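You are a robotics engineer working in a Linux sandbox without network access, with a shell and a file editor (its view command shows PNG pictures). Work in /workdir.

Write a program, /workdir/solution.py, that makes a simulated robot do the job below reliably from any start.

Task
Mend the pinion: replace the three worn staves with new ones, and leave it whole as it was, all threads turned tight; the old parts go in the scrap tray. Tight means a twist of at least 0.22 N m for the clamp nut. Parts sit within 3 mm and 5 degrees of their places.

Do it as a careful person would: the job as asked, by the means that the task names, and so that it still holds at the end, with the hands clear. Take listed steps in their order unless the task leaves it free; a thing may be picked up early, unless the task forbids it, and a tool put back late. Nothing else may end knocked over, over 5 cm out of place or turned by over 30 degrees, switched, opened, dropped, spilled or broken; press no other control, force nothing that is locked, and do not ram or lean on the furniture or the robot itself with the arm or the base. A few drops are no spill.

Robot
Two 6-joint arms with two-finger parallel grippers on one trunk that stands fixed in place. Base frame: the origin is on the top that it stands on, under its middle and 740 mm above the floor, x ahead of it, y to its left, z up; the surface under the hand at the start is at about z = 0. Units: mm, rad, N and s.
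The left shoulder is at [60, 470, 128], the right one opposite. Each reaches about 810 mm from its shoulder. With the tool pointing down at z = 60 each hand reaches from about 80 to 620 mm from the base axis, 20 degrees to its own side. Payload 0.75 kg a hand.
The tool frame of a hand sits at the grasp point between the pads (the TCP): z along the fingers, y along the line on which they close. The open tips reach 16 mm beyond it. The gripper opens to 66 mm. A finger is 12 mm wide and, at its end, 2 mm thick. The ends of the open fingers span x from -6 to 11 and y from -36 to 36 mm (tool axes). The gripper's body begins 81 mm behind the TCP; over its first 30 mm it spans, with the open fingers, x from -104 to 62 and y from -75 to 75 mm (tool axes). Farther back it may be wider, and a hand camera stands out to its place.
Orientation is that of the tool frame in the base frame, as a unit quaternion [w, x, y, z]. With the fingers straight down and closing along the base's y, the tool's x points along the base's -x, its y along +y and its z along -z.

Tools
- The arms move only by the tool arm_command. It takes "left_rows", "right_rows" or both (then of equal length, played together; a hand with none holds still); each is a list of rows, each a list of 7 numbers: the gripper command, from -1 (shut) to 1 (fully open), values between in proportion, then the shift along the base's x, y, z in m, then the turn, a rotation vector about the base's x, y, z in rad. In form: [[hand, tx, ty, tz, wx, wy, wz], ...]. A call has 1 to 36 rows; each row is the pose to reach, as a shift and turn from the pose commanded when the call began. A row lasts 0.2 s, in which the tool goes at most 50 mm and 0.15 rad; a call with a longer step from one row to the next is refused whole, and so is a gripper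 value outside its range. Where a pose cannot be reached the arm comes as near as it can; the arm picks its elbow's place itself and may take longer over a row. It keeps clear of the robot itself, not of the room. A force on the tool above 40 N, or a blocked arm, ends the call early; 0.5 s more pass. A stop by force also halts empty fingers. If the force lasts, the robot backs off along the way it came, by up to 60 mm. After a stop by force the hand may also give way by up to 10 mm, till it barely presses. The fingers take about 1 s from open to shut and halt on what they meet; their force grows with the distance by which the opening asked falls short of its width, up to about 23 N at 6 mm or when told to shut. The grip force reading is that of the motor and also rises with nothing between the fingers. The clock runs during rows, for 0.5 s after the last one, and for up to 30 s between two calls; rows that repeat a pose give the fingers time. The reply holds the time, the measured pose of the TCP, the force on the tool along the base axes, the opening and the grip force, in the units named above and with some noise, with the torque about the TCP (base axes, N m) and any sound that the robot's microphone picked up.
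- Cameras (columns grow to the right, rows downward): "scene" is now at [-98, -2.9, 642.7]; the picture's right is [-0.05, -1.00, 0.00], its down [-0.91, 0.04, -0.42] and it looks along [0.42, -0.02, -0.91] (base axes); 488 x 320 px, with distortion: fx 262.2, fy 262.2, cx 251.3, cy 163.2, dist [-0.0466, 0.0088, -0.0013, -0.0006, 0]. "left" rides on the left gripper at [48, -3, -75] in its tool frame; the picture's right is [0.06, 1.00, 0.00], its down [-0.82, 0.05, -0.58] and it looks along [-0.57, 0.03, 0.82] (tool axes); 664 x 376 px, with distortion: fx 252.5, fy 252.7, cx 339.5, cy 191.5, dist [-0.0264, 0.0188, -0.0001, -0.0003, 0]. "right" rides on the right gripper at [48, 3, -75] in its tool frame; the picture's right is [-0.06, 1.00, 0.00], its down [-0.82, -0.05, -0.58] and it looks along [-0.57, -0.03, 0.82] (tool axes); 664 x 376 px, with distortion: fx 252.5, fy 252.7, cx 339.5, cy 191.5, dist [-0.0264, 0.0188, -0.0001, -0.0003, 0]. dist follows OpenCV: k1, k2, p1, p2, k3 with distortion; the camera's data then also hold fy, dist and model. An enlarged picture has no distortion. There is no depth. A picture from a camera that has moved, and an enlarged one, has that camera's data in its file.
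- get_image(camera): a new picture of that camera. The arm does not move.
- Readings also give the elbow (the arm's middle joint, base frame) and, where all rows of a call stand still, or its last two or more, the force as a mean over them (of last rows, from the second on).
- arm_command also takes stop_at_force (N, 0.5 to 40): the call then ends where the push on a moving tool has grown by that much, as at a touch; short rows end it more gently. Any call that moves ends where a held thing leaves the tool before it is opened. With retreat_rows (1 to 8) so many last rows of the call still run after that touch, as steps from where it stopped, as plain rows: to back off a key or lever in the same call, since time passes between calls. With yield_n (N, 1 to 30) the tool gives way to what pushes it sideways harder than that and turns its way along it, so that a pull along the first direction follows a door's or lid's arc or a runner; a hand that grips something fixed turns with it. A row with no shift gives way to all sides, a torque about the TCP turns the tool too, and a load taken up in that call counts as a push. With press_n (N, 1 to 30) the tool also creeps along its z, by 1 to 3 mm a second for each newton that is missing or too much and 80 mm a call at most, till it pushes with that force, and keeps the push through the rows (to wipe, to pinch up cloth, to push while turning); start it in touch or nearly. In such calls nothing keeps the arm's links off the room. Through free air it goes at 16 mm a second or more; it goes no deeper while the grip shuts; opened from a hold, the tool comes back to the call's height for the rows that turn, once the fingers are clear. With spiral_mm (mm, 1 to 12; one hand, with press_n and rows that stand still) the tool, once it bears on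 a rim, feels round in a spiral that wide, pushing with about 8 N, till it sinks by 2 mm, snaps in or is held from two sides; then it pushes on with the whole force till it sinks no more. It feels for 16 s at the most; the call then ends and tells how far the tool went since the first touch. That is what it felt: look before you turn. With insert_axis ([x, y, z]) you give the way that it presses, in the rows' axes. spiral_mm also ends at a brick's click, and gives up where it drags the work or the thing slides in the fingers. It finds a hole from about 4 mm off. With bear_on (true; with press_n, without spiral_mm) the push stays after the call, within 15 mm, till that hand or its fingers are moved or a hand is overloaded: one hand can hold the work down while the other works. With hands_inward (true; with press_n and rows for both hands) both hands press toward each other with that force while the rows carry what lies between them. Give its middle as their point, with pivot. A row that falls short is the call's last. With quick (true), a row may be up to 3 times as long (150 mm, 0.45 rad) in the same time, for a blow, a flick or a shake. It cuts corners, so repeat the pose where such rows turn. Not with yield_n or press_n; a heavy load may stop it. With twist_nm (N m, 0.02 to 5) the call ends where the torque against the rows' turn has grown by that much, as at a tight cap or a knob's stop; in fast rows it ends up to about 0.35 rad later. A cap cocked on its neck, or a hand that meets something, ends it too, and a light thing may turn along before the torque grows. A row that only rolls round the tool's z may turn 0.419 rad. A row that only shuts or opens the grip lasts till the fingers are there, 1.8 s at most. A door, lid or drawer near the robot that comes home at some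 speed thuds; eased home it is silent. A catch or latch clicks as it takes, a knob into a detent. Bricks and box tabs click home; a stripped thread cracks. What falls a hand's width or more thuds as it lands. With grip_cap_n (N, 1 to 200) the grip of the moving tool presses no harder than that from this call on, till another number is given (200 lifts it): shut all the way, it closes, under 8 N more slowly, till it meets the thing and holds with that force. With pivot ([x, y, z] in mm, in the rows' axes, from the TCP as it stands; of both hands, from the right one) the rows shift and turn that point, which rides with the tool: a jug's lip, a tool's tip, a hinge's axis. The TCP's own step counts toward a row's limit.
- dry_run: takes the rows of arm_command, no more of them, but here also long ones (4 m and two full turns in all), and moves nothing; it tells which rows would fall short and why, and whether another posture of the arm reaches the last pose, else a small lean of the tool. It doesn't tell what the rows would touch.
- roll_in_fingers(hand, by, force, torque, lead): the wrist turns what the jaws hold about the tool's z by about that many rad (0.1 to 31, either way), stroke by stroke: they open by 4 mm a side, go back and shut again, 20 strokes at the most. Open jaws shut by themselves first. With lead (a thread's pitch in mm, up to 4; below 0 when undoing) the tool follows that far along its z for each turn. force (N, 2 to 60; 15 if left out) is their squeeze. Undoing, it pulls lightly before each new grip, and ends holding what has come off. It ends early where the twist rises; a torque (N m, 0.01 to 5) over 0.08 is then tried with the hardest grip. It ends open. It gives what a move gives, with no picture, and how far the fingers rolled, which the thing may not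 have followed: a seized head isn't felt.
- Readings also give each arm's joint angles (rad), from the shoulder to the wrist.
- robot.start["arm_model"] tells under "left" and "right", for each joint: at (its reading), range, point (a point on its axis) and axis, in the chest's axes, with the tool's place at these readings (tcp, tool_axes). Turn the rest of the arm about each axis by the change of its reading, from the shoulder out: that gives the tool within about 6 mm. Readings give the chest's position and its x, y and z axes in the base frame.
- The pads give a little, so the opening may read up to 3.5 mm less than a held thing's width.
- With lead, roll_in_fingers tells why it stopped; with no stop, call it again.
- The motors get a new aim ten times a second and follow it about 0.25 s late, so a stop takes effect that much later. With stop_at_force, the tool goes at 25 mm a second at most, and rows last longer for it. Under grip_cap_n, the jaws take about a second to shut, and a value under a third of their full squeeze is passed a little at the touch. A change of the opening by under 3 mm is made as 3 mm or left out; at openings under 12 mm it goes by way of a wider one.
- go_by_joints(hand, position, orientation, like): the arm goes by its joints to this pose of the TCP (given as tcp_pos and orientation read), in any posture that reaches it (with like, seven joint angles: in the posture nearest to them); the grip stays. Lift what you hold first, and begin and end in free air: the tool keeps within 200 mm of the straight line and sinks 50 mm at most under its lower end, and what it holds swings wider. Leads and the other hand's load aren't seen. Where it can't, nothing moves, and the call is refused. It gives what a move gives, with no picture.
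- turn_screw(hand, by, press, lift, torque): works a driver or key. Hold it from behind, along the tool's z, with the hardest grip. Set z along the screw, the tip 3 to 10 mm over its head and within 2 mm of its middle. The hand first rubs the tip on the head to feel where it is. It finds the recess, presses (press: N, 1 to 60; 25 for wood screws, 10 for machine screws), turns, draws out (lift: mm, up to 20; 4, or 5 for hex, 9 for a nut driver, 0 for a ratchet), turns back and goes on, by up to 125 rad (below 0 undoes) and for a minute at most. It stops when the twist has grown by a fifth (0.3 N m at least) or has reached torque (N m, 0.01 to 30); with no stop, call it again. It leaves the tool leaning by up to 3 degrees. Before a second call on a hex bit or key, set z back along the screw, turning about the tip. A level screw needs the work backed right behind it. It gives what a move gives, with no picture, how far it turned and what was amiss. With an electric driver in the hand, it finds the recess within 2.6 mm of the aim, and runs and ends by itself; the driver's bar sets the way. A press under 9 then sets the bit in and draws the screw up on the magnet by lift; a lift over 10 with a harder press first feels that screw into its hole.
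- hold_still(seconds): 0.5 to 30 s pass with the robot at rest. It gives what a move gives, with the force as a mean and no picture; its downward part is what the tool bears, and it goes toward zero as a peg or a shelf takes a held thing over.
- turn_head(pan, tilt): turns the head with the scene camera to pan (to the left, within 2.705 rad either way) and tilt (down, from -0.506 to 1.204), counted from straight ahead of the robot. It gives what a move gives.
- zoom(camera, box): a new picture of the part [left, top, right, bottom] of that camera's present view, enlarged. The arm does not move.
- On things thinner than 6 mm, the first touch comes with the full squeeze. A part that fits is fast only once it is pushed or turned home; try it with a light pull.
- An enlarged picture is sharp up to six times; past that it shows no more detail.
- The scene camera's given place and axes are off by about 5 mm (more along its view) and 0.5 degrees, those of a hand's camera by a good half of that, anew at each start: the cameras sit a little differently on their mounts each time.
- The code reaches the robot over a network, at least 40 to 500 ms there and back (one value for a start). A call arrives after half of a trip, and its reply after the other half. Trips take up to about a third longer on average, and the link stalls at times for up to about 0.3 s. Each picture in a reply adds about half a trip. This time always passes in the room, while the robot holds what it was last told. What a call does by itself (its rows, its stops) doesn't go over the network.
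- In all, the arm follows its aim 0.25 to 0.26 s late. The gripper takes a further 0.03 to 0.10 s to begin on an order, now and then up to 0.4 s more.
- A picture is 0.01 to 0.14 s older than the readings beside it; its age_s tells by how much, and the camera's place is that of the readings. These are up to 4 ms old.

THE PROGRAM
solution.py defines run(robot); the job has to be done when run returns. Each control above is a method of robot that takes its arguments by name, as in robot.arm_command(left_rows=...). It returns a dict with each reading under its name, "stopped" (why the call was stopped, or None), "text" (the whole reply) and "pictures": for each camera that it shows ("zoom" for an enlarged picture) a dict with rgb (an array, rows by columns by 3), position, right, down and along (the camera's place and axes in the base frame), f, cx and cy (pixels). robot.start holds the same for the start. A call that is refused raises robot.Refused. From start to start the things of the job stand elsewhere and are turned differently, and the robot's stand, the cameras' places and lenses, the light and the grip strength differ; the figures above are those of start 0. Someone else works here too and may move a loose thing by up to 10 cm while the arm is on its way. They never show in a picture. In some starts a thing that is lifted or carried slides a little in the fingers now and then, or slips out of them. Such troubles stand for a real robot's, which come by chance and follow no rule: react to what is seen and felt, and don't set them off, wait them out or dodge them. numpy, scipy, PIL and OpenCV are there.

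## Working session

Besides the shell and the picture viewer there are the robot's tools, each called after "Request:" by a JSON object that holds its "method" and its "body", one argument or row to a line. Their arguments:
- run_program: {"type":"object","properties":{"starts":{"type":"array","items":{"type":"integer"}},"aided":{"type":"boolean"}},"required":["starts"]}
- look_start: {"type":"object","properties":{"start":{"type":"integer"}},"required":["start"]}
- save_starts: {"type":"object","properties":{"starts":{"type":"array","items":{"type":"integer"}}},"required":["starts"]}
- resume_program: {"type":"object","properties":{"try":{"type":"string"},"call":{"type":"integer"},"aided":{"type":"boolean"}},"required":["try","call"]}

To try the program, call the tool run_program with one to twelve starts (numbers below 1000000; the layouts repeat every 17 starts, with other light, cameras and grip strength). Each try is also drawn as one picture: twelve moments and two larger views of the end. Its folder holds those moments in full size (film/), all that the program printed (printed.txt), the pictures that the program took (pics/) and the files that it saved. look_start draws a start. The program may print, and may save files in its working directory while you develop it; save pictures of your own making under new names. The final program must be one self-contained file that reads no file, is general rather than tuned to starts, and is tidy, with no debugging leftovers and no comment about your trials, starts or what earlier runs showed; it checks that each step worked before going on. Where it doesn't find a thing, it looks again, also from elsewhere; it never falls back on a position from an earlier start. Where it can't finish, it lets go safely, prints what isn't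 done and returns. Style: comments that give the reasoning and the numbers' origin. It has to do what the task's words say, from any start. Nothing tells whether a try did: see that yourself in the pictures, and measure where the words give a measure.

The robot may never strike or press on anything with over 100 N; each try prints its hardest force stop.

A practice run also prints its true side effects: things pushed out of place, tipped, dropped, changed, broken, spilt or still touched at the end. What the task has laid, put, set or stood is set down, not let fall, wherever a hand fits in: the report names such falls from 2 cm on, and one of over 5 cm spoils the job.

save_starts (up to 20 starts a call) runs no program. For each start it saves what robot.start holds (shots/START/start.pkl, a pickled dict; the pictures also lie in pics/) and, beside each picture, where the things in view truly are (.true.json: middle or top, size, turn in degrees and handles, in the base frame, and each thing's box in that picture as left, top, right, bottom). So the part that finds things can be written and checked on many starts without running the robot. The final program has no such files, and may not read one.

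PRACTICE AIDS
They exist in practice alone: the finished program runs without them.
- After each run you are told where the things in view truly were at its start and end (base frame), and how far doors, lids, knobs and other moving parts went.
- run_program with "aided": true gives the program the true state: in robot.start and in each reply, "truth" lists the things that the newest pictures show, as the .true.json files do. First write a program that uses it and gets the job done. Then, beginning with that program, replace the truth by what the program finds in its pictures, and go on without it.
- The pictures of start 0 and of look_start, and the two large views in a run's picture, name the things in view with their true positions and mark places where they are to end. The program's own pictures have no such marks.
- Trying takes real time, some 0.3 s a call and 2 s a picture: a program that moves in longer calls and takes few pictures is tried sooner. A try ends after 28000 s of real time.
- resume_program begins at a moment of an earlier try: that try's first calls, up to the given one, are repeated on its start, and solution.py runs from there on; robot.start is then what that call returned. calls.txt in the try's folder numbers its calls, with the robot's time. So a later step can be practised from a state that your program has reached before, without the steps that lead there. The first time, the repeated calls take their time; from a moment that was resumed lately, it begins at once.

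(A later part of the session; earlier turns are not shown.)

View /workdir/pics/m.png

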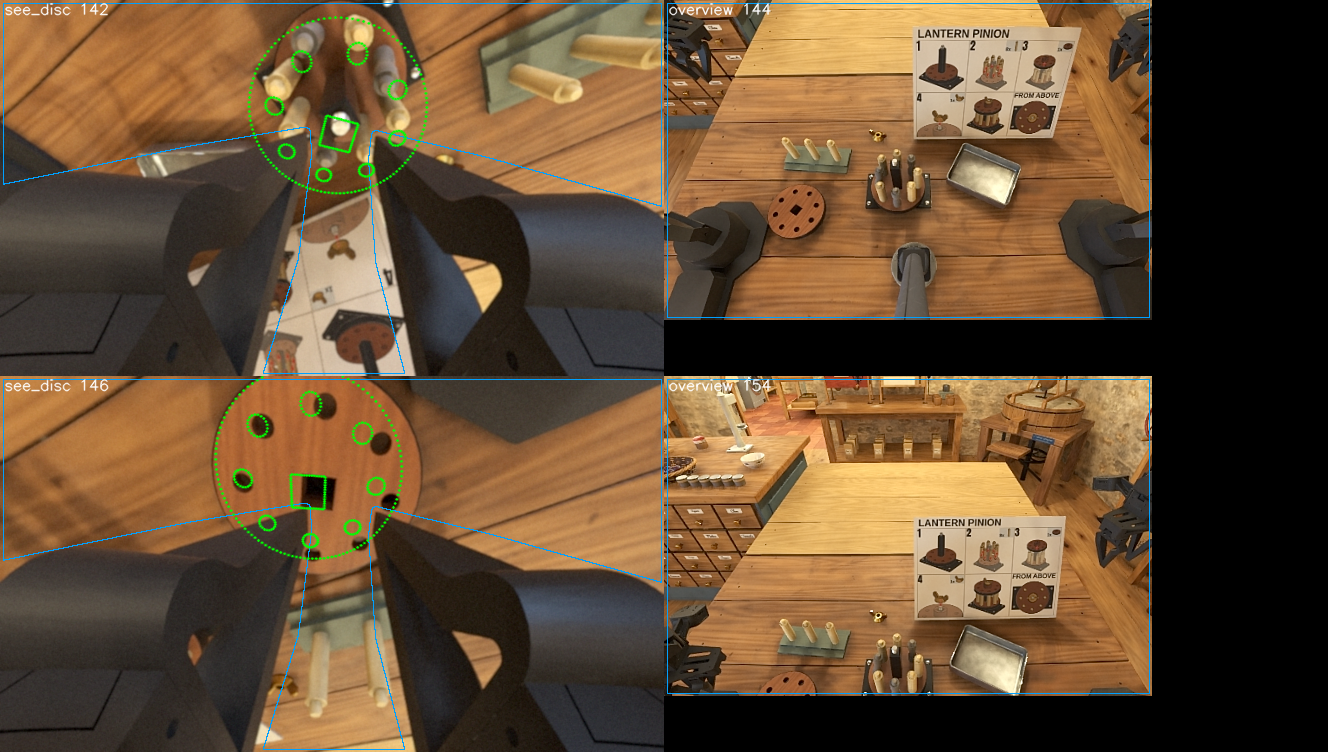

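```bash
cd /workdir; grep -E "see_nut|comes_along pos|STOPPED|l.lift" runs/027_start15/say.txt | head -32 | cut -c1-150; echo; grep -A60 "== renew 7" runs/030_start9/say.txt | sed -n '12,62p' | cut -c1-170
```

```text
[31 87s] FIT see_nut<find_nut [200.42  34.4  150.82] moved [ 0.47  0.42 -1.18] [-0.12 -0.15 89.53] share 0.68 n 218
[88 267s] FIT see_nut<find_nut [200.45  34.36 159.71] moved [ 0.03 -0.04  0.47] [-0.18 -0.47 19.05] share 0.71 n 226
[94 289s]   l.twist 2.58 (2) comes_along pos [200.2  33.5 182.5] lag [-0.4 -1.5  1.8] w 53.30 tz -0.12 
[95 291s]   l.lift 7.27 (1) comes_along pos [200.3  33.4 182.5] lag [-0.3 -1.7 -5.5] w 53.30 tz -0.10 
[96 293s]   l.lift -5.50 (1) comes_along pos [200.2  33.5 182.5] lag [-0.4 -1.5  0. ] w 53.30 tz -0.11 
[97 295s]   l.fingers 66.00 (1) comes_along pos [200.   34.1 182.6] lag [-0.7 -1.7 -0.3] w 65.90 tz -0.09 
[99 302s] FIT see_nut<find_nut [200.19  34.32 160.34] moved [-0.27 -0.03  0.63] [ -0.44   0.53 166.09] share 0.64 n 213
[108 333s]   l.twist 3.15 (2) comes_along pos [200.2  33.4 182.5] lag [-0.1 -1.6  1.2] w 53.30 tz -0.01 
[109 335s]   l.lift 6.68 (1) comes_along pos [200.4  33.5 182.4] lag [ 0.  -1.5 -5.6] w 53.30 tz -0.02 
[110 338s]   l.lift -5.65 (1) comes_along pos [200.4  33.7 182.3] lag [ 0.1 -1.3 -0.1] w 53.30 tz 0.05 
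[111 340s]   l.fingers 66.00 (1) comes_along pos [200.4  33.7 182.3] lag [-0.4 -0.8  1. ] w 65.90 tz 0.00 
[113 346s] FIT see_nut<find_nut [200.31  34.3  161.27] moved [ 0.13 -0.02  0.93] [ -0.72   0.67 167.12] share 0.68 n 227
[119 370s]   l.twist 3.14 (2) comes_along pos [200.1  34.4 186. ] lag [-0.3 -0.6  3.7] w 53.30 tz 0.00 
[120 373s]   l.lift 9.19 (1) comes_along pos [200.1  35.  193.3] lag [-0.4  0.   1.8] w 53.30 tz 0.03 
[121 375s] STOPPED arm_command stopped in row 6 (left hand): the held thing left the tool; the commanded pose is now the measured one
[129 395s] FIT see_nut<find_nut [200.36  34.22 161.23] moved [ 0.05 -0.08 -0.03] [ -0.56   0.57 166.12] share 0.67 n 223
[131 398s] FIT see_nut<find_nut [200.3   34.28 161.31] moved [-0.06  0.06  0.07] [ -0.65   0.79 166.47] share 0.67 n 223
[136 415s] STOPPED arm_command stopped in row 7 (left hand): the held thing left the tool; the commanded pose is now the measured one
[144 435s] FIT see_nut<find_nut [200.24  34.24 161.82] moved [-0.06 -0.04  0.51] [ -0.85  -0.41 132.93] share 0.63 n 213
[146 438s] FIT see_nut<find_nut [200.48  34.11 161.37] moved [ 0.24 -0.14 -0.45] [ -1.06  -0.5  133.11] share 0.69 n 232
[151 456s] STOPPED arm_command stopped in row 6 (left hand): the held thing left the tool; the commanded pose is now the measured one
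[159 476s] FIT see_nut<find_nut [200.28  34.13 161.09] moved [-0.2   0.03 -0.29] [-0.68 -0.07 95.52] share 0.71 n 196
[161 479s] FIT see_nut<find_nut [200.23  34.13 160.91] moved [-0.05 -0.01 -0.18] [-0.69 -0.07 95.53] share 0.70 n 196
[166 496s]   l.twist 1.24 (1) comes_along pos [200.2  34.5 184.3] lag [-0.2 -0.3  2.4] w 53.30 tz 0.03 
[167 498s]   l.lift 7.89 (1) comes_along pos [200.3  36.6 191.8] lag [-0.1  1.8  2. ] w 53.30 tz -0.05 
[168 501s]   l.lift 25 (1) nut_off pos [200.1  36.4 215.2] lag [-0.3  1.6  0.4] w 53.30 tz 0.04 
[180 531s]   l.lift 40 (1) set_down pos [203.6 312.7  61.5] lag [0.3 0.5 0.9] w 65.90 tz -0.01 
[187 553s]   l.lift 20 (1) disc_off pos [202.4  32.6 167.4] lag [-0.8  0.9 -2.3] w 40.70 tz 0.03 
[188 557s]   l.lift 52.58 (1) disc_off pos [202.5  31.7 220. ] lag [-0.7 -0.1 -2.2] w 40.70 tz 0.07 
[197 581s]   l.lift 40 (1) set_down pos [360.5 193.4  82. ] lag [ 1.1 -0.1  0.6] w 65.90 tz 0.01 
[269 802s]   l.lift 25.00 (1) take pos [ 96.8 110.9 119. ] lag [-0.7 -0.5 -0.1] w 18.40 tz -0.10 
[279 830s]   l.lift 35 (1) renew pos [199.3  80.2 148.9] lag [-0.1  0.4 -0.5] w 26.30 tz -0.08 

[258 647s] GRIP grip_in_cage left [253.6   -6.49 115.  ] side -179.72 lean -0.08
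[259 653s]   l.travel (1) insert pos [252.2  -4.8 152.9] lag [-0.7  1.3  1.9] w 18.40 tz -0.06 
[260 653s] FIT see_held<_g [3.22 0.46 8.63] moved [-0.28  0.46  0.63] [ 0.3  0.3 -0. ] share 0.95 n 71
[260 653s] HELD [ 2.79  0.05 88.57] [-0.09 -0.22  0.  ]
[260 653s] FIT see<insert [300.45  -5.76  -0.79] moved [ 0.36  0.51 -0.79] [ 0.19 -0.06  0.01] share 0.95 n 178
[264 662s]   l.place (4) insert pos [253.3  -6.2 132.9] lag [0.2 0.  0. ] w 18.40 tz 0.00 
[265 664s]   l.glide (1) insert pos [254.4  -8.3 125.1] lag [ 1.5 -2.   6.3] w 18.40 tz -0.08 
[266 668s]   l.jiggle (1) insert pos [254.4  -8.5 124.9] lag [ 1.5 -2.2  6.2] w 18.40 tz -0.06 
[266 668s] !! Mishap the stave does not go into its hole in the opened pinion insert<renew
[268 672s]   l.glide (1) come_clear pos [253.7  -8.2 148.3] lag [ 0.8 -1.9 -0.5] w 18.40 tz -0.01 
[268 672s] GRIP grip_in_cage left [253.59  -6.49 115.  ] side -179.72 lean -0.00
[268 672s] GRIP grip_in_cage left [253.56  -6.49 115.01] side -179.72 lean 0.22
[269 676s]   l.travel (1) insert pos [253.8  -8.9 150.2] lag [ 1.2 -2.2 -1.3] w 18.40 tz -0.05 
[270 676s] FIT see_held<_g [ 3.91 -0.03  7.05] moved [ 0.41 -0.03 -0.95] [-0.46  0.28  0.01] share 0.93 n 70
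[270 676s] HELD [ 3.6   0.67 87.62] [ 0.37 -0.5   0.  ]
[270 676s] FIT see<insert [300.34  -5.4   -0.36] moved [ 0.25  0.86 -0.36] [ 0.23 -0.04  0.09] share 0.96 n 188
[272 680s]   l.place (2) insert pos [252.7  -5.6 131.8] lag [-0.2  0.1 -0.2] w 18.40 tz -0.02 
[273 683s]   l.glide (1) insert pos [253.1  -6.1 118.8] lag [-0.1 -0.2  0.6] w 18.40 tz -0.01 
[274 685s]   l.glide (1) insert pos [253.3  -6.9 115. ] lag [ 0.1 -0.9  3.7] w 18.40 tz -0.02 
[275 686s]   l.ease (1) insert pos [253.3  -6.6 116.5] lag [ 0.2 -0.7  2.6] w 18.40 tz -0.04 
[276 688s]   l.fingers 26.00 (1) insert pos [253.3  -6.6 116.6] lag [-0.2 -0.2  2.4] w 26.60 tz 0.03 
[278 690s] FIT insert<renew [249.82  -5.8   27.18] moved [-0.5   0.04 -0.42] [ 0.39 -0.08 -0.  ] share 0.83 n 90
[278 690s] == renew 8 real 506
[278 690s] CHECKPOINT renew8
[278 690s] GRIP grip_in_cage left [332.05 -37.91 114.15] side -44.72 lean -11.46
[279 695s]   l.travel (1) look_down pos [194.9 242.3 235.4] lag [ 0.3 -0.2  0.3] w 26.60 tz 0.00 
[280 695s] FIT see_rack<renew [206.91 236.93  -0.02] moved [ 0.56 -0.49  0.12] [-0.13 -0.18  0.03] share 0.92 n 276
[280 695s] GRIP grip_in_rack left [235.72 291.46  92.27] side 173.94 lean -11.46
[281 699s]   l.travel (1) take pos [236.6 292.  127.7] lag [0.9 0.5 0.4] w 26.60 tz -0.10 
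[282 699s] FIT take<draw [230.18 291.96   6.53] moved [-0.54 -0.03  0.41] [-0.    0.13 -0.  ] share 0.80 n 90
[283 702s]   l.place (1) take pos [234.9 291.9 124.6] lag [0. 0. 0.] w 26.60 tz 0.03 
[284 704s]   l.lower (1) take pos [235.9 291.   92.9] lag [ 0.5 -0.4  0.3] w 26.60 tz -0.09 
[285 706s]   l.fingers 0 (1) seize pos [235.7 290.7  93.1] lag [ 0.4 -0.7  0.4] w 18.30 tz 0.06 
[286 709s] GRIP grip_in_cage left [332.07 -37.93 114.16] side -44.72 lean -11.31
[288 722s]   l.travel (2) insert pos [331.7 -37.5 147.4] lag [-0.   0.2 -2.2] w 18.30 tz 0.00 
[289 722s] FIT see_held<_g [ 6.71  0.4  -3.32] moved [  3.21   0.4  -11.32] [ -0.27 -13.53   0.78] share 0.83 n 75
[289 722s] HELD [-26.25   0.42  68.92] [ 0.08 24.84  0.  ]
[289 722s] !! Mishap the stave has swivelled in the fingers, which calls for another approach insert<renew
[291 726s]   l.glide (1) come_clear pos [331.9 -38.1 173.4] lag [ 0.2 -0.5 -6.2] w 18.30 tz -0.02 
[291 726s] GRIP grip_in_cage left [332.05 -37.91 114.15] side -44.72 lean -11.46
[291 726s] GRIP grip_in_cage left [331.14 -37.01 113.05] side -44.72 lean -22.55
[292 730s]   l.travel (1) insert pos [331.  -36.6 135.5] lag [-1.2  1.  -1.1] w 18.30 tz 0.02 
[293 730s] FIT see_held<_g [ 0.35 -0.01 14.27] moved [-3.15 -0.01  6.27] [-0.84  0.52 -0.39] share 0.71 n 67
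[293 730s] HELD [-28.84   1.5   75.44] [ 1.03 24.32  0.  ]
[293 730s] FIT see<insert [299.59  -5.2   -0.62] moved [-0.5   1.06 -0.62] [-0.02  0.01 -0.  ] share 0.70 n 21
[295 734s]   l.place (2) insert pos [332.  -37.3 125.5] lag [ 0.1 -0.2  0.2] w 18.30 tz -0.02 
[296 737s]   l.glide (1) insert pos [333.2 -40.2 120.6] lag [ 1.4 -3.2  9.6] w 18.30 tz -0.07 
[297 741s]   l.jiggle (1) insert pos [332.4 -38.1 112. ] lag [ 0.6 -1.2  1. ] w 18.30 tz -0.04 
[298 743s]   l.glide (1) insert pos [333.6 -39.9 111.1] lag [ 1.8 -2.9  7.1] w 18.30 tz -0.01 
[299 745s]   l.ease (1) insert pos [332.3 -38.  112.2] lag [ 0.5 -1.   2. ] w 18.30 tz -0.01 
```

```bash
cd /workdir && ls && ls dev dev/src && wc -l dev/src/*.py
```

```text
dev
mont.py
pics
runs
shots
solution.py
start0
dev:
a1.py
a2.py
a3.py
a4.py
a5.py
a6.py
a7.py
build.py
debug.py
e1.py
e2.py
e3.py
e4.py
e5.py
ed.py
lib0.py
lib1.py
m1.py
poses.pkl
slips.py
sol.py
src
src_022
src_029
t1.py
t2.py
t3.py
t4.py
t5.py
t6.py
t7.py
t8.py
t9.py
vis0.py
vw.py
x1.py
x2.py
x3.py
x4.py
x5.py
x6.py
x7.py
x8.py
y1.py
y2.py
y3.py
y4.py
y5.py
y6.py
y7.py

dev/src:
00_head.py
10_view.py
20_parts.py
25_room.py
30_arm.py
40_bench.py
50_clamp.py
60_staves.py
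70_job.py
   82 dev/src/00_head.py
  336 dev/src/10_view.py
  108 dev/src/20_parts.py
   53 dev/src/25_room.py
  382 dev/src/30_arm.py
  171 dev/src/40_bench.py
  234 dev/src/50_clamp.py
  371 dev/src/60_staves.py
   59 dev/src/70_job.py
 1796 total
```

```bash
cd /workdir && cat dev/src/00_head.py dev/src/10_view.py dev/src/20_parts.py
```

```text
"""Mend the lantern pinion: nut off, top disc off, three worn staves out, three new ones in, disc and nut back.

Units are mm and rad, in the base frame. The arms read their pose some degrees wrong and stick in their joints, so
each arm is first calibrated against the top disc's holes, and each fit is made from a close look with a hand camera.
"""
import copy

import cv2
import numpy as np
from scipy import ndimage
from scipy.optimize import least_squares
from scipy.spatial import ConvexHull
from scipy.spatial.transform import Rotation

X, Y, Z = np.eye(3)
DOWN = np.diag([-1.0, 1.0, -1.0])       # the tool's axes with the fingers straight down


class Trouble(Exception):
    """A step that could not be made to work; its text says why."""


class Mishap(Trouble):
    """One try at a step went wrong; the step may be tried again."""


def unit(v):
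    v = np.asarray(v, float)
    return v / np.maximum(np.linalg.norm(v, axis=-1, keepdims=True), 1e-12)


def turn(rotvec):
    return Rotation.from_rotvec(rotvec).as_matrix()


def rotvec(matrix):
    return Rotation.from_matrix(matrix).as_rotvec()


def heading(angle):
    return np.array([np.cos(angle), np.sin(angle), 0.0])


def bearing(v):
    return np.arctan2(v[1], v[0])


def wrap(angle, period=2 * np.pi):
    return (angle + period / 2) % period - period / 2


def at_height(point, z):
    return np.array([point[0], point[1], z], float)


def gap(a, b):
    """Distance between two points, seen from above."""
    return np.hypot(a[0] - b[0], a[1] - b[1])


def hand_axes(side, lean=0.0):
    """Tool axes with the camera's side (tool x) toward the bearing `side`, the wrist leaning that way by `lean`."""
    return turn(Z * (side + np.pi)) @ turn(-Y * lean) @ DOWN


def with_point_at(place, rot, point):
    """The tool's pose with axes `rot` that brings `point` (tool frame) to `place`."""
    return place - rot @ point, rot


def yaw_of(rot):
    return bearing(rot[:, 0])


def tilt_of(rot):
    return np.arccos(np.clip(rot[2, 2], -1, 1))


def upright(axis):
    """The least rotation that turns `axis` into the vertical."""
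    cross = np.cross(unit(axis), Z)
    return turn(unit(cross) * np.arctan2(np.linalg.norm(cross), unit(axis)[2]))


# ---------------------------------------------------------------------------------------------------------------
# Pictures, and fitting outlines to them

RED = np.array([1.0, 0.0, 0.0])         # wood against iron, holes and fingers differs most in red
GREY = np.array([-1.0, 0.5, 0.5])       # steel against wood; a shadow, which dims all colours alike, gives none
ANY = np.zeros(3)                       # for edges whose colours depend on the light or on what lies behind
ORIGIN, LEVEL = np.zeros(3), np.eye(3)
SEEN = 0.5                              # the share of an outline that must show: 0.7 or more does, by chance under 0.4


class View:
    """A picture with its camera's place `eye` and axes `rot` (columns: right, down, along)."""

    def __init__(self, picture):
        self.rgb = picture['rgb'].astype(np.float32)
        self.soft = cv2.GaussianBlur(self.rgb, (0, 0), 0.8) + 8    # the 8 keeps grain in the dark from counting
        self.eye = np.array(picture['position'], float)
        self.rot = Rotation.from_matrix(np.array([picture[k] for k in ('right', 'down', 'along')]).T).as_matrix()
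        self.focal = np.array([picture['f'], picture.get('fy', picture['f'])], float)
        self.centre = np.array([picture['cx'], picture['cy']], float)
        self.dist = np.array(picture.get('dist', np.zeros(5)), float)
        self.clear = np.ones(self.rgb.shape[:2], np.float32)       # 0 where something known is in the way
        self.clear[:3] = self.clear[-3:] = self.clear[:, :3] = self.clear[:, -3:] = 0

    def placed(self, eye, rot):
        view = copy.copy(self)
        view.eye, view.rot = eye, rot
        return view

    def pixels(self, points):
        p = (np.asarray(points, float) - self.eye) @ self.rot
        depth = np.maximum(p[..., 2], 1e-3)
        x, y = p[..., 0] / depth, p[..., 1] / depth
        k1, k2, p1, p2, k3 = self.dist
        r = np.minimum(x * x + y * y, 4.0)      # the lens formula only holds within the picture
        g = 1 + k1 * r + k2 * r * r + k3 * r ** 3
        bent = [x * g + 2 * p1 * x * y + p2 * (r + 2 * x * x), y * g + p1 * (r + 2 * y * y) + 2 * p2 * x * y]
        return np.stack(bent, -1) * self.focal + self.centre

    def ray(self, pixel):
        lens = np.array([[self.focal[0], 0, self.centre[0]], [0, self.focal[1], self.centre[1]], [0, 0, 1]])
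        x, y = cv2.undistortPoints(np.array([[pixel]], float), lens, self.dist)[0, 0]
        return unit(self.rot @ [x, y, 1.0])

    def on_level(self, pixel, z):
        ray = self.ray(pixel)
        return self.eye + ray * (z - self.eye[2]) / ray[2]

    def scale(self, point):
        """Pixels to the mm at that point."""
        return self.focal[0] / ((point - self.eye) @ self.rot[:, 2])

    def box(self, point, zoom):
        """The part of this picture to ask for, to have it enlarged about a point."""
        size = np.array(self.rgb.shape[1::-1])
        half = np.round(size / zoom / 2)
        middle = np.clip(np.round(self.pixels(point)), half, size - half)
        return [int(v) for v in (*(middle - half), *(middle + half))]

    def hide(self, points, margin=0.0):
        """Mark the convex body with these corners, grown by `margin` pixels, as in the way."""
        hull = cv2.convexHull(np.clip(self.pixels(points), -2e4, 2e4).astype(np.int32))
        cv2.fillConvexPoly(self.clear, hull, 0)
        if margin >= 1:
            cv2.polylines(self.clear, [hull], True, 0, int(2 * margin))

    def colours(self, points):
        """The colours at those of the points that are in sight."""
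        uv = self.pixels(points)
        return sample(self.soft, uv)[sample(self.clear, uv) > 0.5]


def sample(image, uv):
    """Bilinear look-up at the pixels uv[..., (column, row)]."""
    rows, columns = image.shape[:2]
    u, v = np.clip(uv[..., 0], 0, columns - 1.001), np.clip(uv[..., 1], 0, rows - 1.001)
    i, j = v.astype(int), u.astype(int)
    a, b = v - i, u - j
    if image.ndim == 3:
        a, b = a[..., None], b[..., None]
    return (1 - a) * ((1 - b) * image[i, j] + b * image[i, j + 1]) + \
        a * ((1 - b) * image[i + 1, j] + b * image[i + 1, j + 1])


# An outline is an array with a row for each edge point: its place, the edge's direction, the direction across the
# edge, and the colour that fades in that direction (zero where any change of colour is to count).

def outline(points, along, across, colour):
    points = np.asarray(points, float)
    parts = [np.broadcast_to(part, points.shape) for part in (points, along, across, colour)]
    return np.stack(parts, 1)


def line_edge(a, b, across, colour, count):
    a, b = np.array(a, float), np.array(b, float)
    return outline(a + (b - a) * ((np.arange(count) + 0.5) / count)[:, None], unit(b - a), across, colour)


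def arc_edge(centre, radius, colour, count, middle=0.0, span=2 * np.pi):
    """A level arc about the bearing `middle`; the colour fades outward."""
    angle = middle + span * ((np.arange(count) + 0.5) / count - 0.5)
    out = np.stack([np.cos(angle), np.sin(angle), 0 * angle], 1)
    return outline(np.array(centre, float) + radius * out, np.cross(Z, out), out, colour)


def side_edges(foot, radius, low, high, eye, colour, count):
    """The two lines that bound an upright cylinder as seen from `eye`."""
    toward, spread = bearing(eye - foot), np.arccos(min(radius / max(gap(eye, foot), 1e-6), 1.0))
    outs = heading(toward + spread), heading(toward - spread)
    return np.vstack([line_edge(at_height(foot + radius * o, low), at_height(foot + radius * o, high), o, colour, count)
                      for o in outs])


def behind_posts(points, eye, posts):
    """Which points are hidden from `eye` by upright cylinders (foot, radius, low, high)."""
    hidden = np.zeros(len(points), bool)
    ray = eye - points
    flat = np.maximum(np.sum(ray[:, :2] ** 2, 1), 1e-9)
    for foot, radius, low, high in posts:
        nearest = np.sum((foot - points)[:, :2] * ray[:, :2], 1) / flat
        miss = np.sum((points + nearest[:, None] * ray - foot)[:, :2] ** 2, 1)
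        half = np.sqrt(np.maximum(radius ** 2 - miss, 0) / flat)
        first, last = np.maximum(nearest - half, 0), np.minimum(nearest + half, 1)
        heights = points[:, 2:] + ray[:, 2:] * np.stack([first, last], 1)
        hidden |= (last > first) & (heights.max(1) > low) & (heights.min(1) < high)
    return hidden


class Solid:
    """A convex body given by its corners, with an edge point for every 1.5 mm."""

    def __init__(self, corners):
        hull = ConvexHull(corners)
        self.planes, edges, faces = np.unique(hull.equations.round(6), axis=0), [], []
        for i, neighbours in enumerate(hull.neighbors):
            for j in neighbours[neighbours > i]:
                a, b = hull.points[np.intersect1d(hull.simplices[i], hull.simplices[j])]
                normals = hull.equations[[i, j], :3]
                if normals[0] @ normals[1] < 0.999:
                    edges.append(line_edge(a, b, normals.sum(0), ANY, int(np.ceil(np.linalg.norm(b - a) / 1.5))))
                    faces += [normals] * len(edges[-1])
        self.edges, self.faces = np.vstack(edges), np.array(faces)

    def shown(self, eye):
        """Its silhouette and those creases that face the eye."""
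        facing = np.sum(self.faces * (eye - self.edges[:, :1]), 2) > 0
        sharp = np.sum(self.faces[:, 0] * self.faces[:, 1], 1) < 0.85
        return self.edges[facing.any(1) & (sharp | ~facing.all(1))]

    def hides(self, points, eye):
        height = points @ self.planes[:, :3].T + self.planes[:, 3] + 0.2      # 0.2 spares its own edges
        rate = (eye - points) @ self.planes[:, :3].T + 1e-9
        crossing = -height / rate
        return np.where(rate < 0, crossing, 0).max(1).clip(0) < np.where(rate > 0, crossing, 1).min(1)


def in_picture(view, edges):
    """The pixels of an outline, and the unit steps across it."""
    uv = view.pixels(edges[:, 0])
    along = view.pixels(edges[:, 0] + 0.05 * edges[:, 1]) - uv
    across = unit(np.stack([along[:, 1], -along[:, 0]], 1))
    facing = np.sum((view.pixels(edges[:, 0] + 0.05 * edges[:, 2]) - uv) * across, 1)
    return uv, across * np.where(facing < 0, -1, 1)[:, None]


def contrast(inner, outer, level, colour):
    """How much the colour changes from inner to outer, as a share of `level`."""
    change = (inner - outer) / level
    return np.where(np.any(colour != 0, -1), np.sum(change * colour, -1), np.sqrt(np.mean(change ** 2, -1)))


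def nearest_edges(view, uv, across, colour, reach):
    """For each point, how far across the outline the picture's edge lies, and how strong it is."""
    steps = np.arange(-reach - 1.5, reach + 1.6, 0.5)
    strip = sample(view.soft, uv[:, None] + steps[:, None] * across[:, None])
    slope = contrast(strip[:, :-2], strip[:, 2:], strip.mean(1, keepdims=True), colour[:, None])
    steps = steps[1:-1]
    k = np.argmax((slope * np.exp(-0.5 * (steps / reach) ** 2))[:, 1:-1], 1) + 1
    before, peak, after = (slope[np.arange(len(k)), k + i] for i in (-1, 0, 1))
    between = np.clip(0.5 * (before - after) / np.minimum(before - 2 * peak + after, -1e-9), -1, 1)
    return steps[k] + 0.5 * between, np.where(np.abs(between) < 1, peak, 0)


class Fit:
    """The pose (`pos`, `rot`) of a thing, fitted so that its outline lies on the edges in a view.

    shape(eye) gives the outline in the thing's own frame as seen from `eye`, and which of its points are hidden.
    `doubt` is how far the first guess may be off (three shifts, three turns), and `reach` how far edges are sought.
    Afterwards `share` is the part of the outline in sight that found its edge, and `count` the number of its points.
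    """

    def __init__(self, view, shape, pos, rot, doubt, reach):
        doubt = np.array(doubt, float)
        self.pos, self.rot = pos, rot
        # Pixels within which an edge counts as met: the outlines are only true to some 0.3 mm.
        near = max(0.9, 0.3 * view.scale(self.pos))
        for stage in (1.0, 0.6, 0.35, 0.2, 0.0, 0.0):
            width = max(2 * near, stage * reach * view.scale(self.pos))
            rows, offsets, found = self.measure(view, shape, width)
            rows = rows * doubt
            away = np.r_[self.pos - pos, rotvec(self.rot @ rot.T)] / doubt
            step = np.zeros(6)
            for narrow in (2, 3, 4, 6):     # ever less weight for edges that belong to something else
                # Edges are good to 0.15 px, but neighbours err alike, so each is counted as 0.5 px.
                weights = found / (1 + ((offsets - rows @ step) * narrow / width) ** 2) ** 2 / 0.5 ** 2
                normal = (rows.T * weights) @ rows + np.eye(6)
                step = np.linalg.solve(normal, (rows.T * weights) @ offsets - away)
            self.pos, self.rot = self.pos + (step * doubt)[:3], turn((step * doubt)[3:]) @ self.rot
        self.count = int(np.sum(found & (np.abs(offsets - rows @ step) < near)))
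        self.share = self.count / max(len(found), 1)

    def measure(self, view, shape, reach):
        edges = posed(view, shape, self.pos, self.rot)
        edges = edges[sample(view.clear, view.pixels(edges[:, 0])) > 0.5]
        uv, across = in_picture(view, edges)
        offsets, strength = nearest_edges(view, uv, across, edges[:, 3], reach)
        by_shift = np.stack([np.sum((view.pixels(edges[:, 0] + 0.01 * a) - uv) * across, 1) / 0.01
                             for a in (X, Y, Z)], 1)
        rows = np.hstack([by_shift, np.cross(edges[:, 0] - self.pos, by_shift)])
        return rows, offsets, strength > 0.02


def posed(view, shape, pos, rot):
    """The unhidden part of a shape's outline, in the view's frame."""
    edges, hidden = shape(rot.T @ (view.eye - pos))
    edges = edges[~hidden].copy()
    edges[:, :3] = edges[:, :3] @ rot.T
    edges[:, 0] += pos
    return edges


def about(shape, point):
    """The same shape, told about another of its points."""
    def moved(eye):
        edges, hidden = shape(eye + point)
        return edges - [point, ORIGIN, ORIGIN, ORIGIN], hidden
    return moved


def edge_maps(view, colour, slack):
    """For 16 directions, how well an edge across which `colour` fades that way shows within `slack` pixels."""
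    logs = np.log(view.soft)
    by_u, by_v = (cv2.Sobel(logs, -1, *order, scale=-1 / 4) for order in ((1, 0), (0, 1)))
    if colour.any():
        by_u, by_v = by_u @ colour.astype(np.float32), by_v @ colour.astype(np.float32)
    slopes = [np.float32(np.cos(a)) * by_u + np.float32(np.sin(a)) * by_v for a in np.arange(16) * np.pi / 8]
    if not colour.any():
        slopes = [np.sqrt(np.mean(slope ** 2, 2)) for slope in slopes[:8]] * 2
    spot = cv2.getStructuringElement(cv2.MORPH_ELLIPSE, (2 * int(slack) + 1,) * 2)
    # Capped, so that a few very sharp edges can't outvote many faint ones.
    maps = [np.clip(slopes[i] - 1.5 * np.abs(slopes[i - 4]), 0, 0.12) * view.clear for i in range(16)]
    return np.array([cv2.GaussianBlur(cv2.dilate(m, spot), (0, 0), slack / 2) for m in maps])


def locate(view, shape, pos, rot, doubt, reach, angles=(0.0,), axis=Z, across=(X, Y)):
    """The best Fit of a shape that lies up to `reach` mm `across` from `pos`, turned about `axis` by one of `angles`."""
    step = max(1.5, reach / 16)
    steps = np.arange(-int(reach / step), int(reach / step) + 1) * step
    shifts = steps[:, None, None] * across[0] + steps[:, None] * across[1]
    maps, scores = {}, []
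    for angle in angles:
        edges = posed(view, shape, pos, turn(angle * axis) @ rot)
        edges = edges[::1 + len(edges) // 150]
        way = np.round(bearing(in_picture(view, edges)[1].T) * 8 / np.pi).astype(int) % 16
        uv = np.clip(view.pixels(edges[:, 0] + shifts[:, :, None]) + 0.5, 0, np.array(view.clear.shape[::-1]) - 1)
        uv, score = uv.astype(int), 0
        for colour in set(map(tuple, edges[:, 3])):
            if colour not in maps:
                maps[colour] = edge_maps(view, np.array(colour), max(1.0, 0.7 * step * view.scale(pos)))
            own = np.all(edges[:, 3] == colour, 1)
            score = score + maps[colour][way[own], uv[:, :, own, 1], uv[:, :, own, 0]].sum(2) / len(edges)
        scores.append(score)
    scores = np.array(scores)
    peaks = sorted(map(tuple, np.argwhere(scores == ndimage.maximum_filter(scores, 3))), key=lambda p: -scores[p])
    return max((Fit(view, shape, pos + shifts[i, j], turn(angles[k] * axis) @ rot, doubt, 1.5 * step)
                for k, i, j in peaks[:6]), key=lambda fit: fit.count)


class Plan:
    """A view redrawn as a map of the level `z` around `middle`, `half` mm each way, `step` mm to the cell."""

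    def __init__(self, view, middle, half, z, step=2.0):
        self.step = step
        x, y = (middle[i] + np.arange(-half[i], half[i] + step / 2, step) for i in (0, 1))
        self.points = np.stack(np.broadcast_arrays(x[:, None], y, float(z)), -1)
        uv = view.pixels(self.points)
        self.known = sample(view.clear, uv) > 0.5
        self.logs = np.log(sample(view.soft, uv)).astype(np.float32)

    def unlike_wood(self):
        """0 for the bench, rising to 1 for what is grey or green. Red over green doesn't change in a shadow."""
        redness = self.logs[..., 0] - self.logs[..., 1]
        wood = np.percentile(redness[self.known], 65)       # most of any view is bench, and that is the reddest
        return np.clip((wood - redness - 0.05) / 0.25, 0, 1)

    def dark_spots(self):
        """Up to 1 for what is under 22 mm across and darker than all around it."""
        red = self.logs[..., 0]
        return np.clip((ndimage.grey_closing(red, int(22 / self.step)) - red) / 0.3, 0, 1)

    def leave_out(self, point, radius):
        self.known &= np.linalg.norm((self.points - point)[..., :2], axis=-1) > radius

    def match(self, feature, stamp, size, angles, count=1):
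        """The best places for a stamp, as (score, place, angle).

        stamp(x, y) is above 0 on the thing and below 0 around it; the score is the feature's mean on it less 1.5
        times that around it, so that a corner of something larger scores low. Unknown cells count a little against.
        """
        cells = np.arange(-int(size / self.step), int(size / self.step) + 1) * self.step
        known = self.known.astype(np.float32)
        scores = []
        for angle in angles:
            c, s = np.cos(angle), np.sin(angle)
            pattern = stamp(c * cells[:, None] + s * cells, c * cells - s * cells[:, None])
            means = []
            for part, unknown in ((pattern > 0, 0.0), (pattern < 0, 0.6)):
                kernel = (part / part.sum()).astype(np.float32)
                total, share = (cv2.filter2D(image, -1, kernel, borderType=cv2.BORDER_CONSTANT)
                                for image in (feature.astype(np.float32) * known, known))
                means.append((total + 0.1 * unknown) / (share + 0.1))
            scores.append(means[0] - 1.5 * means[1])
        best, which = np.max(scores, 0), np.argmax(scores, 0)
        peaks = np.argwhere(best == ndimage.maximum_filter(best, int(size / self.step)))
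        peaks = sorted(map(tuple, peaks), key=lambda cell: -best[cell])[:count]
        return [(best[cell], self.points[cell], angles[which[cell]]) for cell in peaks]


def block(length, width, border):
    """The stamp of an oblong thing."""
    def stamp(x, y):
        outside = np.maximum(np.abs(x) - length / 2, np.abs(y) - width / 2)
        return (outside < 0) * 1.0 - ((outside > 2) & (outside < border))
    return stamp


# ---------------------------------------------------------------------------------------------------------------
# The parts. Sizes were measured in enlarged pictures; heights named _Z are above the bench.

RING = 50.0                             # the eight staves stand on this radius
STAVE_L, STAVE_R, TENON_L, TENON_R = 96.0, 10.0, 10.0, 6.0
SEAT_Z, FOOT_Z, DISC_Z = 38.0, 28.0, 114.0          # the lower disc's face; a stave's lower tip; the top disc's underside
DISC_R, DISC_THICK, HOLE_R = 68.5, 15.0, 6.5        # a disc's wooden face, within its iron band
HUB_R, HUB_TOP, SQUARE = 20.0, 38.0, 22.6           # the top disc's hub, from the disc's underside, and its hole
NUT_Z, STUD_Z = 152.0, 164.0            # the nut's base when it is home; the tip of the thread
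PITCH = 1.75
RACK, RACK_BAR = (180.0, 80.0), (180.0, 44.0)       # its foot, and the bar on that which has the holes
RACK_TOP_Z, RACK_PITCH = 16.0, 60.0
TRAY, TRAY_RIM_Z, TRAY_FLOOR_Z = (170.0, 130.0), 35.0, 4.0


def hole_place(k):
    return RING * heading(k * np.pi / 4)


def disc_shape(eye):
    """The top disc about the middle of its underside: its rim and its holes."""
    face = DISC_THICK * Z
    edges = np.vstack([arc_edge(face, DISC_R, RED, 120)] +
                      [arc_edge(face + hole_place(k), HOLE_R, -RED, 20) for k in range(8)])
    return edges, behind_posts(edges[:, 0], eye, [(ORIGIN, HUB_R + 1, 0, HUB_TOP + 12)])


def bare_disc_shape(eye):
    """The same without the nut, when the square hole in its hub shows as well."""
    edges, hidden = disc_shape(eye)
    sides = [line_edge(HUB_TOP * Z + SQUARE / 2 * (out - along), HUB_TOP * Z + SQUARE / 2 * (out + along), out, -RED, 14)
             for out, along in ((X, Y), (-X, Y), (Y, X), (-Y, X))]
    return np.vstack([edges] + sides), np.r_[hidden, np.zeros(4 * 14, bool)]


def blind_hole(view, pos, rot):
    """Which of the top disc's holes doesn't show on its face; that tells one way round from the seven others."""
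    def change(k):
        middle = hole_place(k) + DISC_THICK * Z
        inner, outer = (sample(view.soft, view.pixels(pos + arc_edge(middle, r, ANY, 24)[:, 0] @ rot.T))
                        for r in (HOLE_R - 1.5, HOLE_R + 2))
        return np.mean(contrast(inner, outer, (inner + outer) / 2, ANY))
    return int(np.argmin([change(k) for k in range(8)]))


def holes_stamp(x, y):
    angle = wrap(np.arctan2(y, x), np.pi / 4)
    away = np.hypot(np.hypot(x, y) * np.cos(angle) - RING, np.hypot(x, y) * np.sin(angle))
    return (away < HOLE_R - 1) * 1.0 - ((away > HOLE_R + 3) & (away < 16))


WING = [(8.3, 11.7), (17.2, 24.8), (23.5, 24.8), (26.8, 21.5), (26.8, 12.3), (16.4, 3), (8.3, 3)]   # radius, height
NUT = [Solid([r * heading(a) + z * Z for r, z in ((18, 0), (18, 3), (9.9, 12)) for a in np.arange(24) * np.pi / 12]),
       *(Solid([(s * r, y, z) for r, z in WING for y in (-2.3, 2.3)]) for s in (-1, 1))]


def nut_shape(eye):
    """The wing nut about the middle of its base, wings along x."""
    edges = np.vstack([solid.shown(eye) for solid in NUT] + [arc_edge(12 * Z, 5.8, ANY, 30)])
    return edges, np.any([solid.hides(edges[:, 0], eye) for solid in NUT], 0)


def oblong_edges(size, z, colour, corner=0.0):
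    """The sides of a level oblong, but for that much at each corner; the colour fades outward."""
    return np.vstack([line_edge(z * Z + out * a / 2 - along * (b / 2 - corner),
                                z * Z + out * a / 2 + along * (b / 2 - corner), out, colour, 30)
                      for out, along, (a, b) in ((X, Y, size), (-X, Y, size), (Y, X, size[::-1]), (-Y, X, size[::-1]))])


def tray_shape(eye):
    """The straight parts of the tray's rim, about the middle of its underside."""
    edges = oblong_edges(TRAY, TRAY_RIM_Z, GREY, 15)
    return edges, np.zeros(len(edges), bool)


def stave_posts(foot):
    return [(foot, STAVE_R, foot[2] + TENON_L, foot[2] + STAVE_L - TENON_L), (foot, TENON_R, foot[2], foot[2] + STAVE_L)]


def stave_edges(foot, eye):
    """An upright stave's outline, without the middle of its sides, which wear has narrowed on the old ones."""
    low, high, toward = foot[2] + TENON_L, foot[2] + STAVE_L - TENON_L, bearing(eye - foot)
    return np.vstack([side_edges(foot, STAVE_R, low, low + 20, eye, ANY, 8),
                      side_edges(foot, STAVE_R, high - 20, high, eye, ANY, 10),
                      arc_edge(at_height(foot, low + 0.3), STAVE_R - 0.1, ANY, 14, toward, 2.8),
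                      arc_edge(at_height(foot, high), STAVE_R - 0.4, ANY, 14, toward, 2.8),
                      arc_edge(at_height(foot, high - 0.3), STAVE_R - 0.2, ANY, 14, toward + np.pi, 2.8),
                      arc_edge(at_height(foot, high), TENON_R, ANY, 10, toward, 2.8),
                      side_edges(foot, TENON_R, high, high + 7, eye, ANY, 4),
                      arc_edge(at_height(foot, foot[2] + STAVE_L), 4.0, ANY, 16)])


def in_shadow_of(posts, edges, eye):
    """Which edge points the posts hide; they are taken a little thin so as to spare their own edges."""
    return behind_posts(edges[:, 0], eye, [(foot, r - 0.6, low + 0.3, high - 0.3) for foot, r, low, high in posts])


def stave_shape(eye):
    """One stave about its lower tip."""
    edges = stave_edges(ORIGIN, eye)
    return edges, in_shadow_of(stave_posts(ORIGIN), edges, eye)


def middle_shape(eye):
    """One stave about its middle."""
    return about(stave_shape, STAVE_L / 2 * Z)(eye)
```

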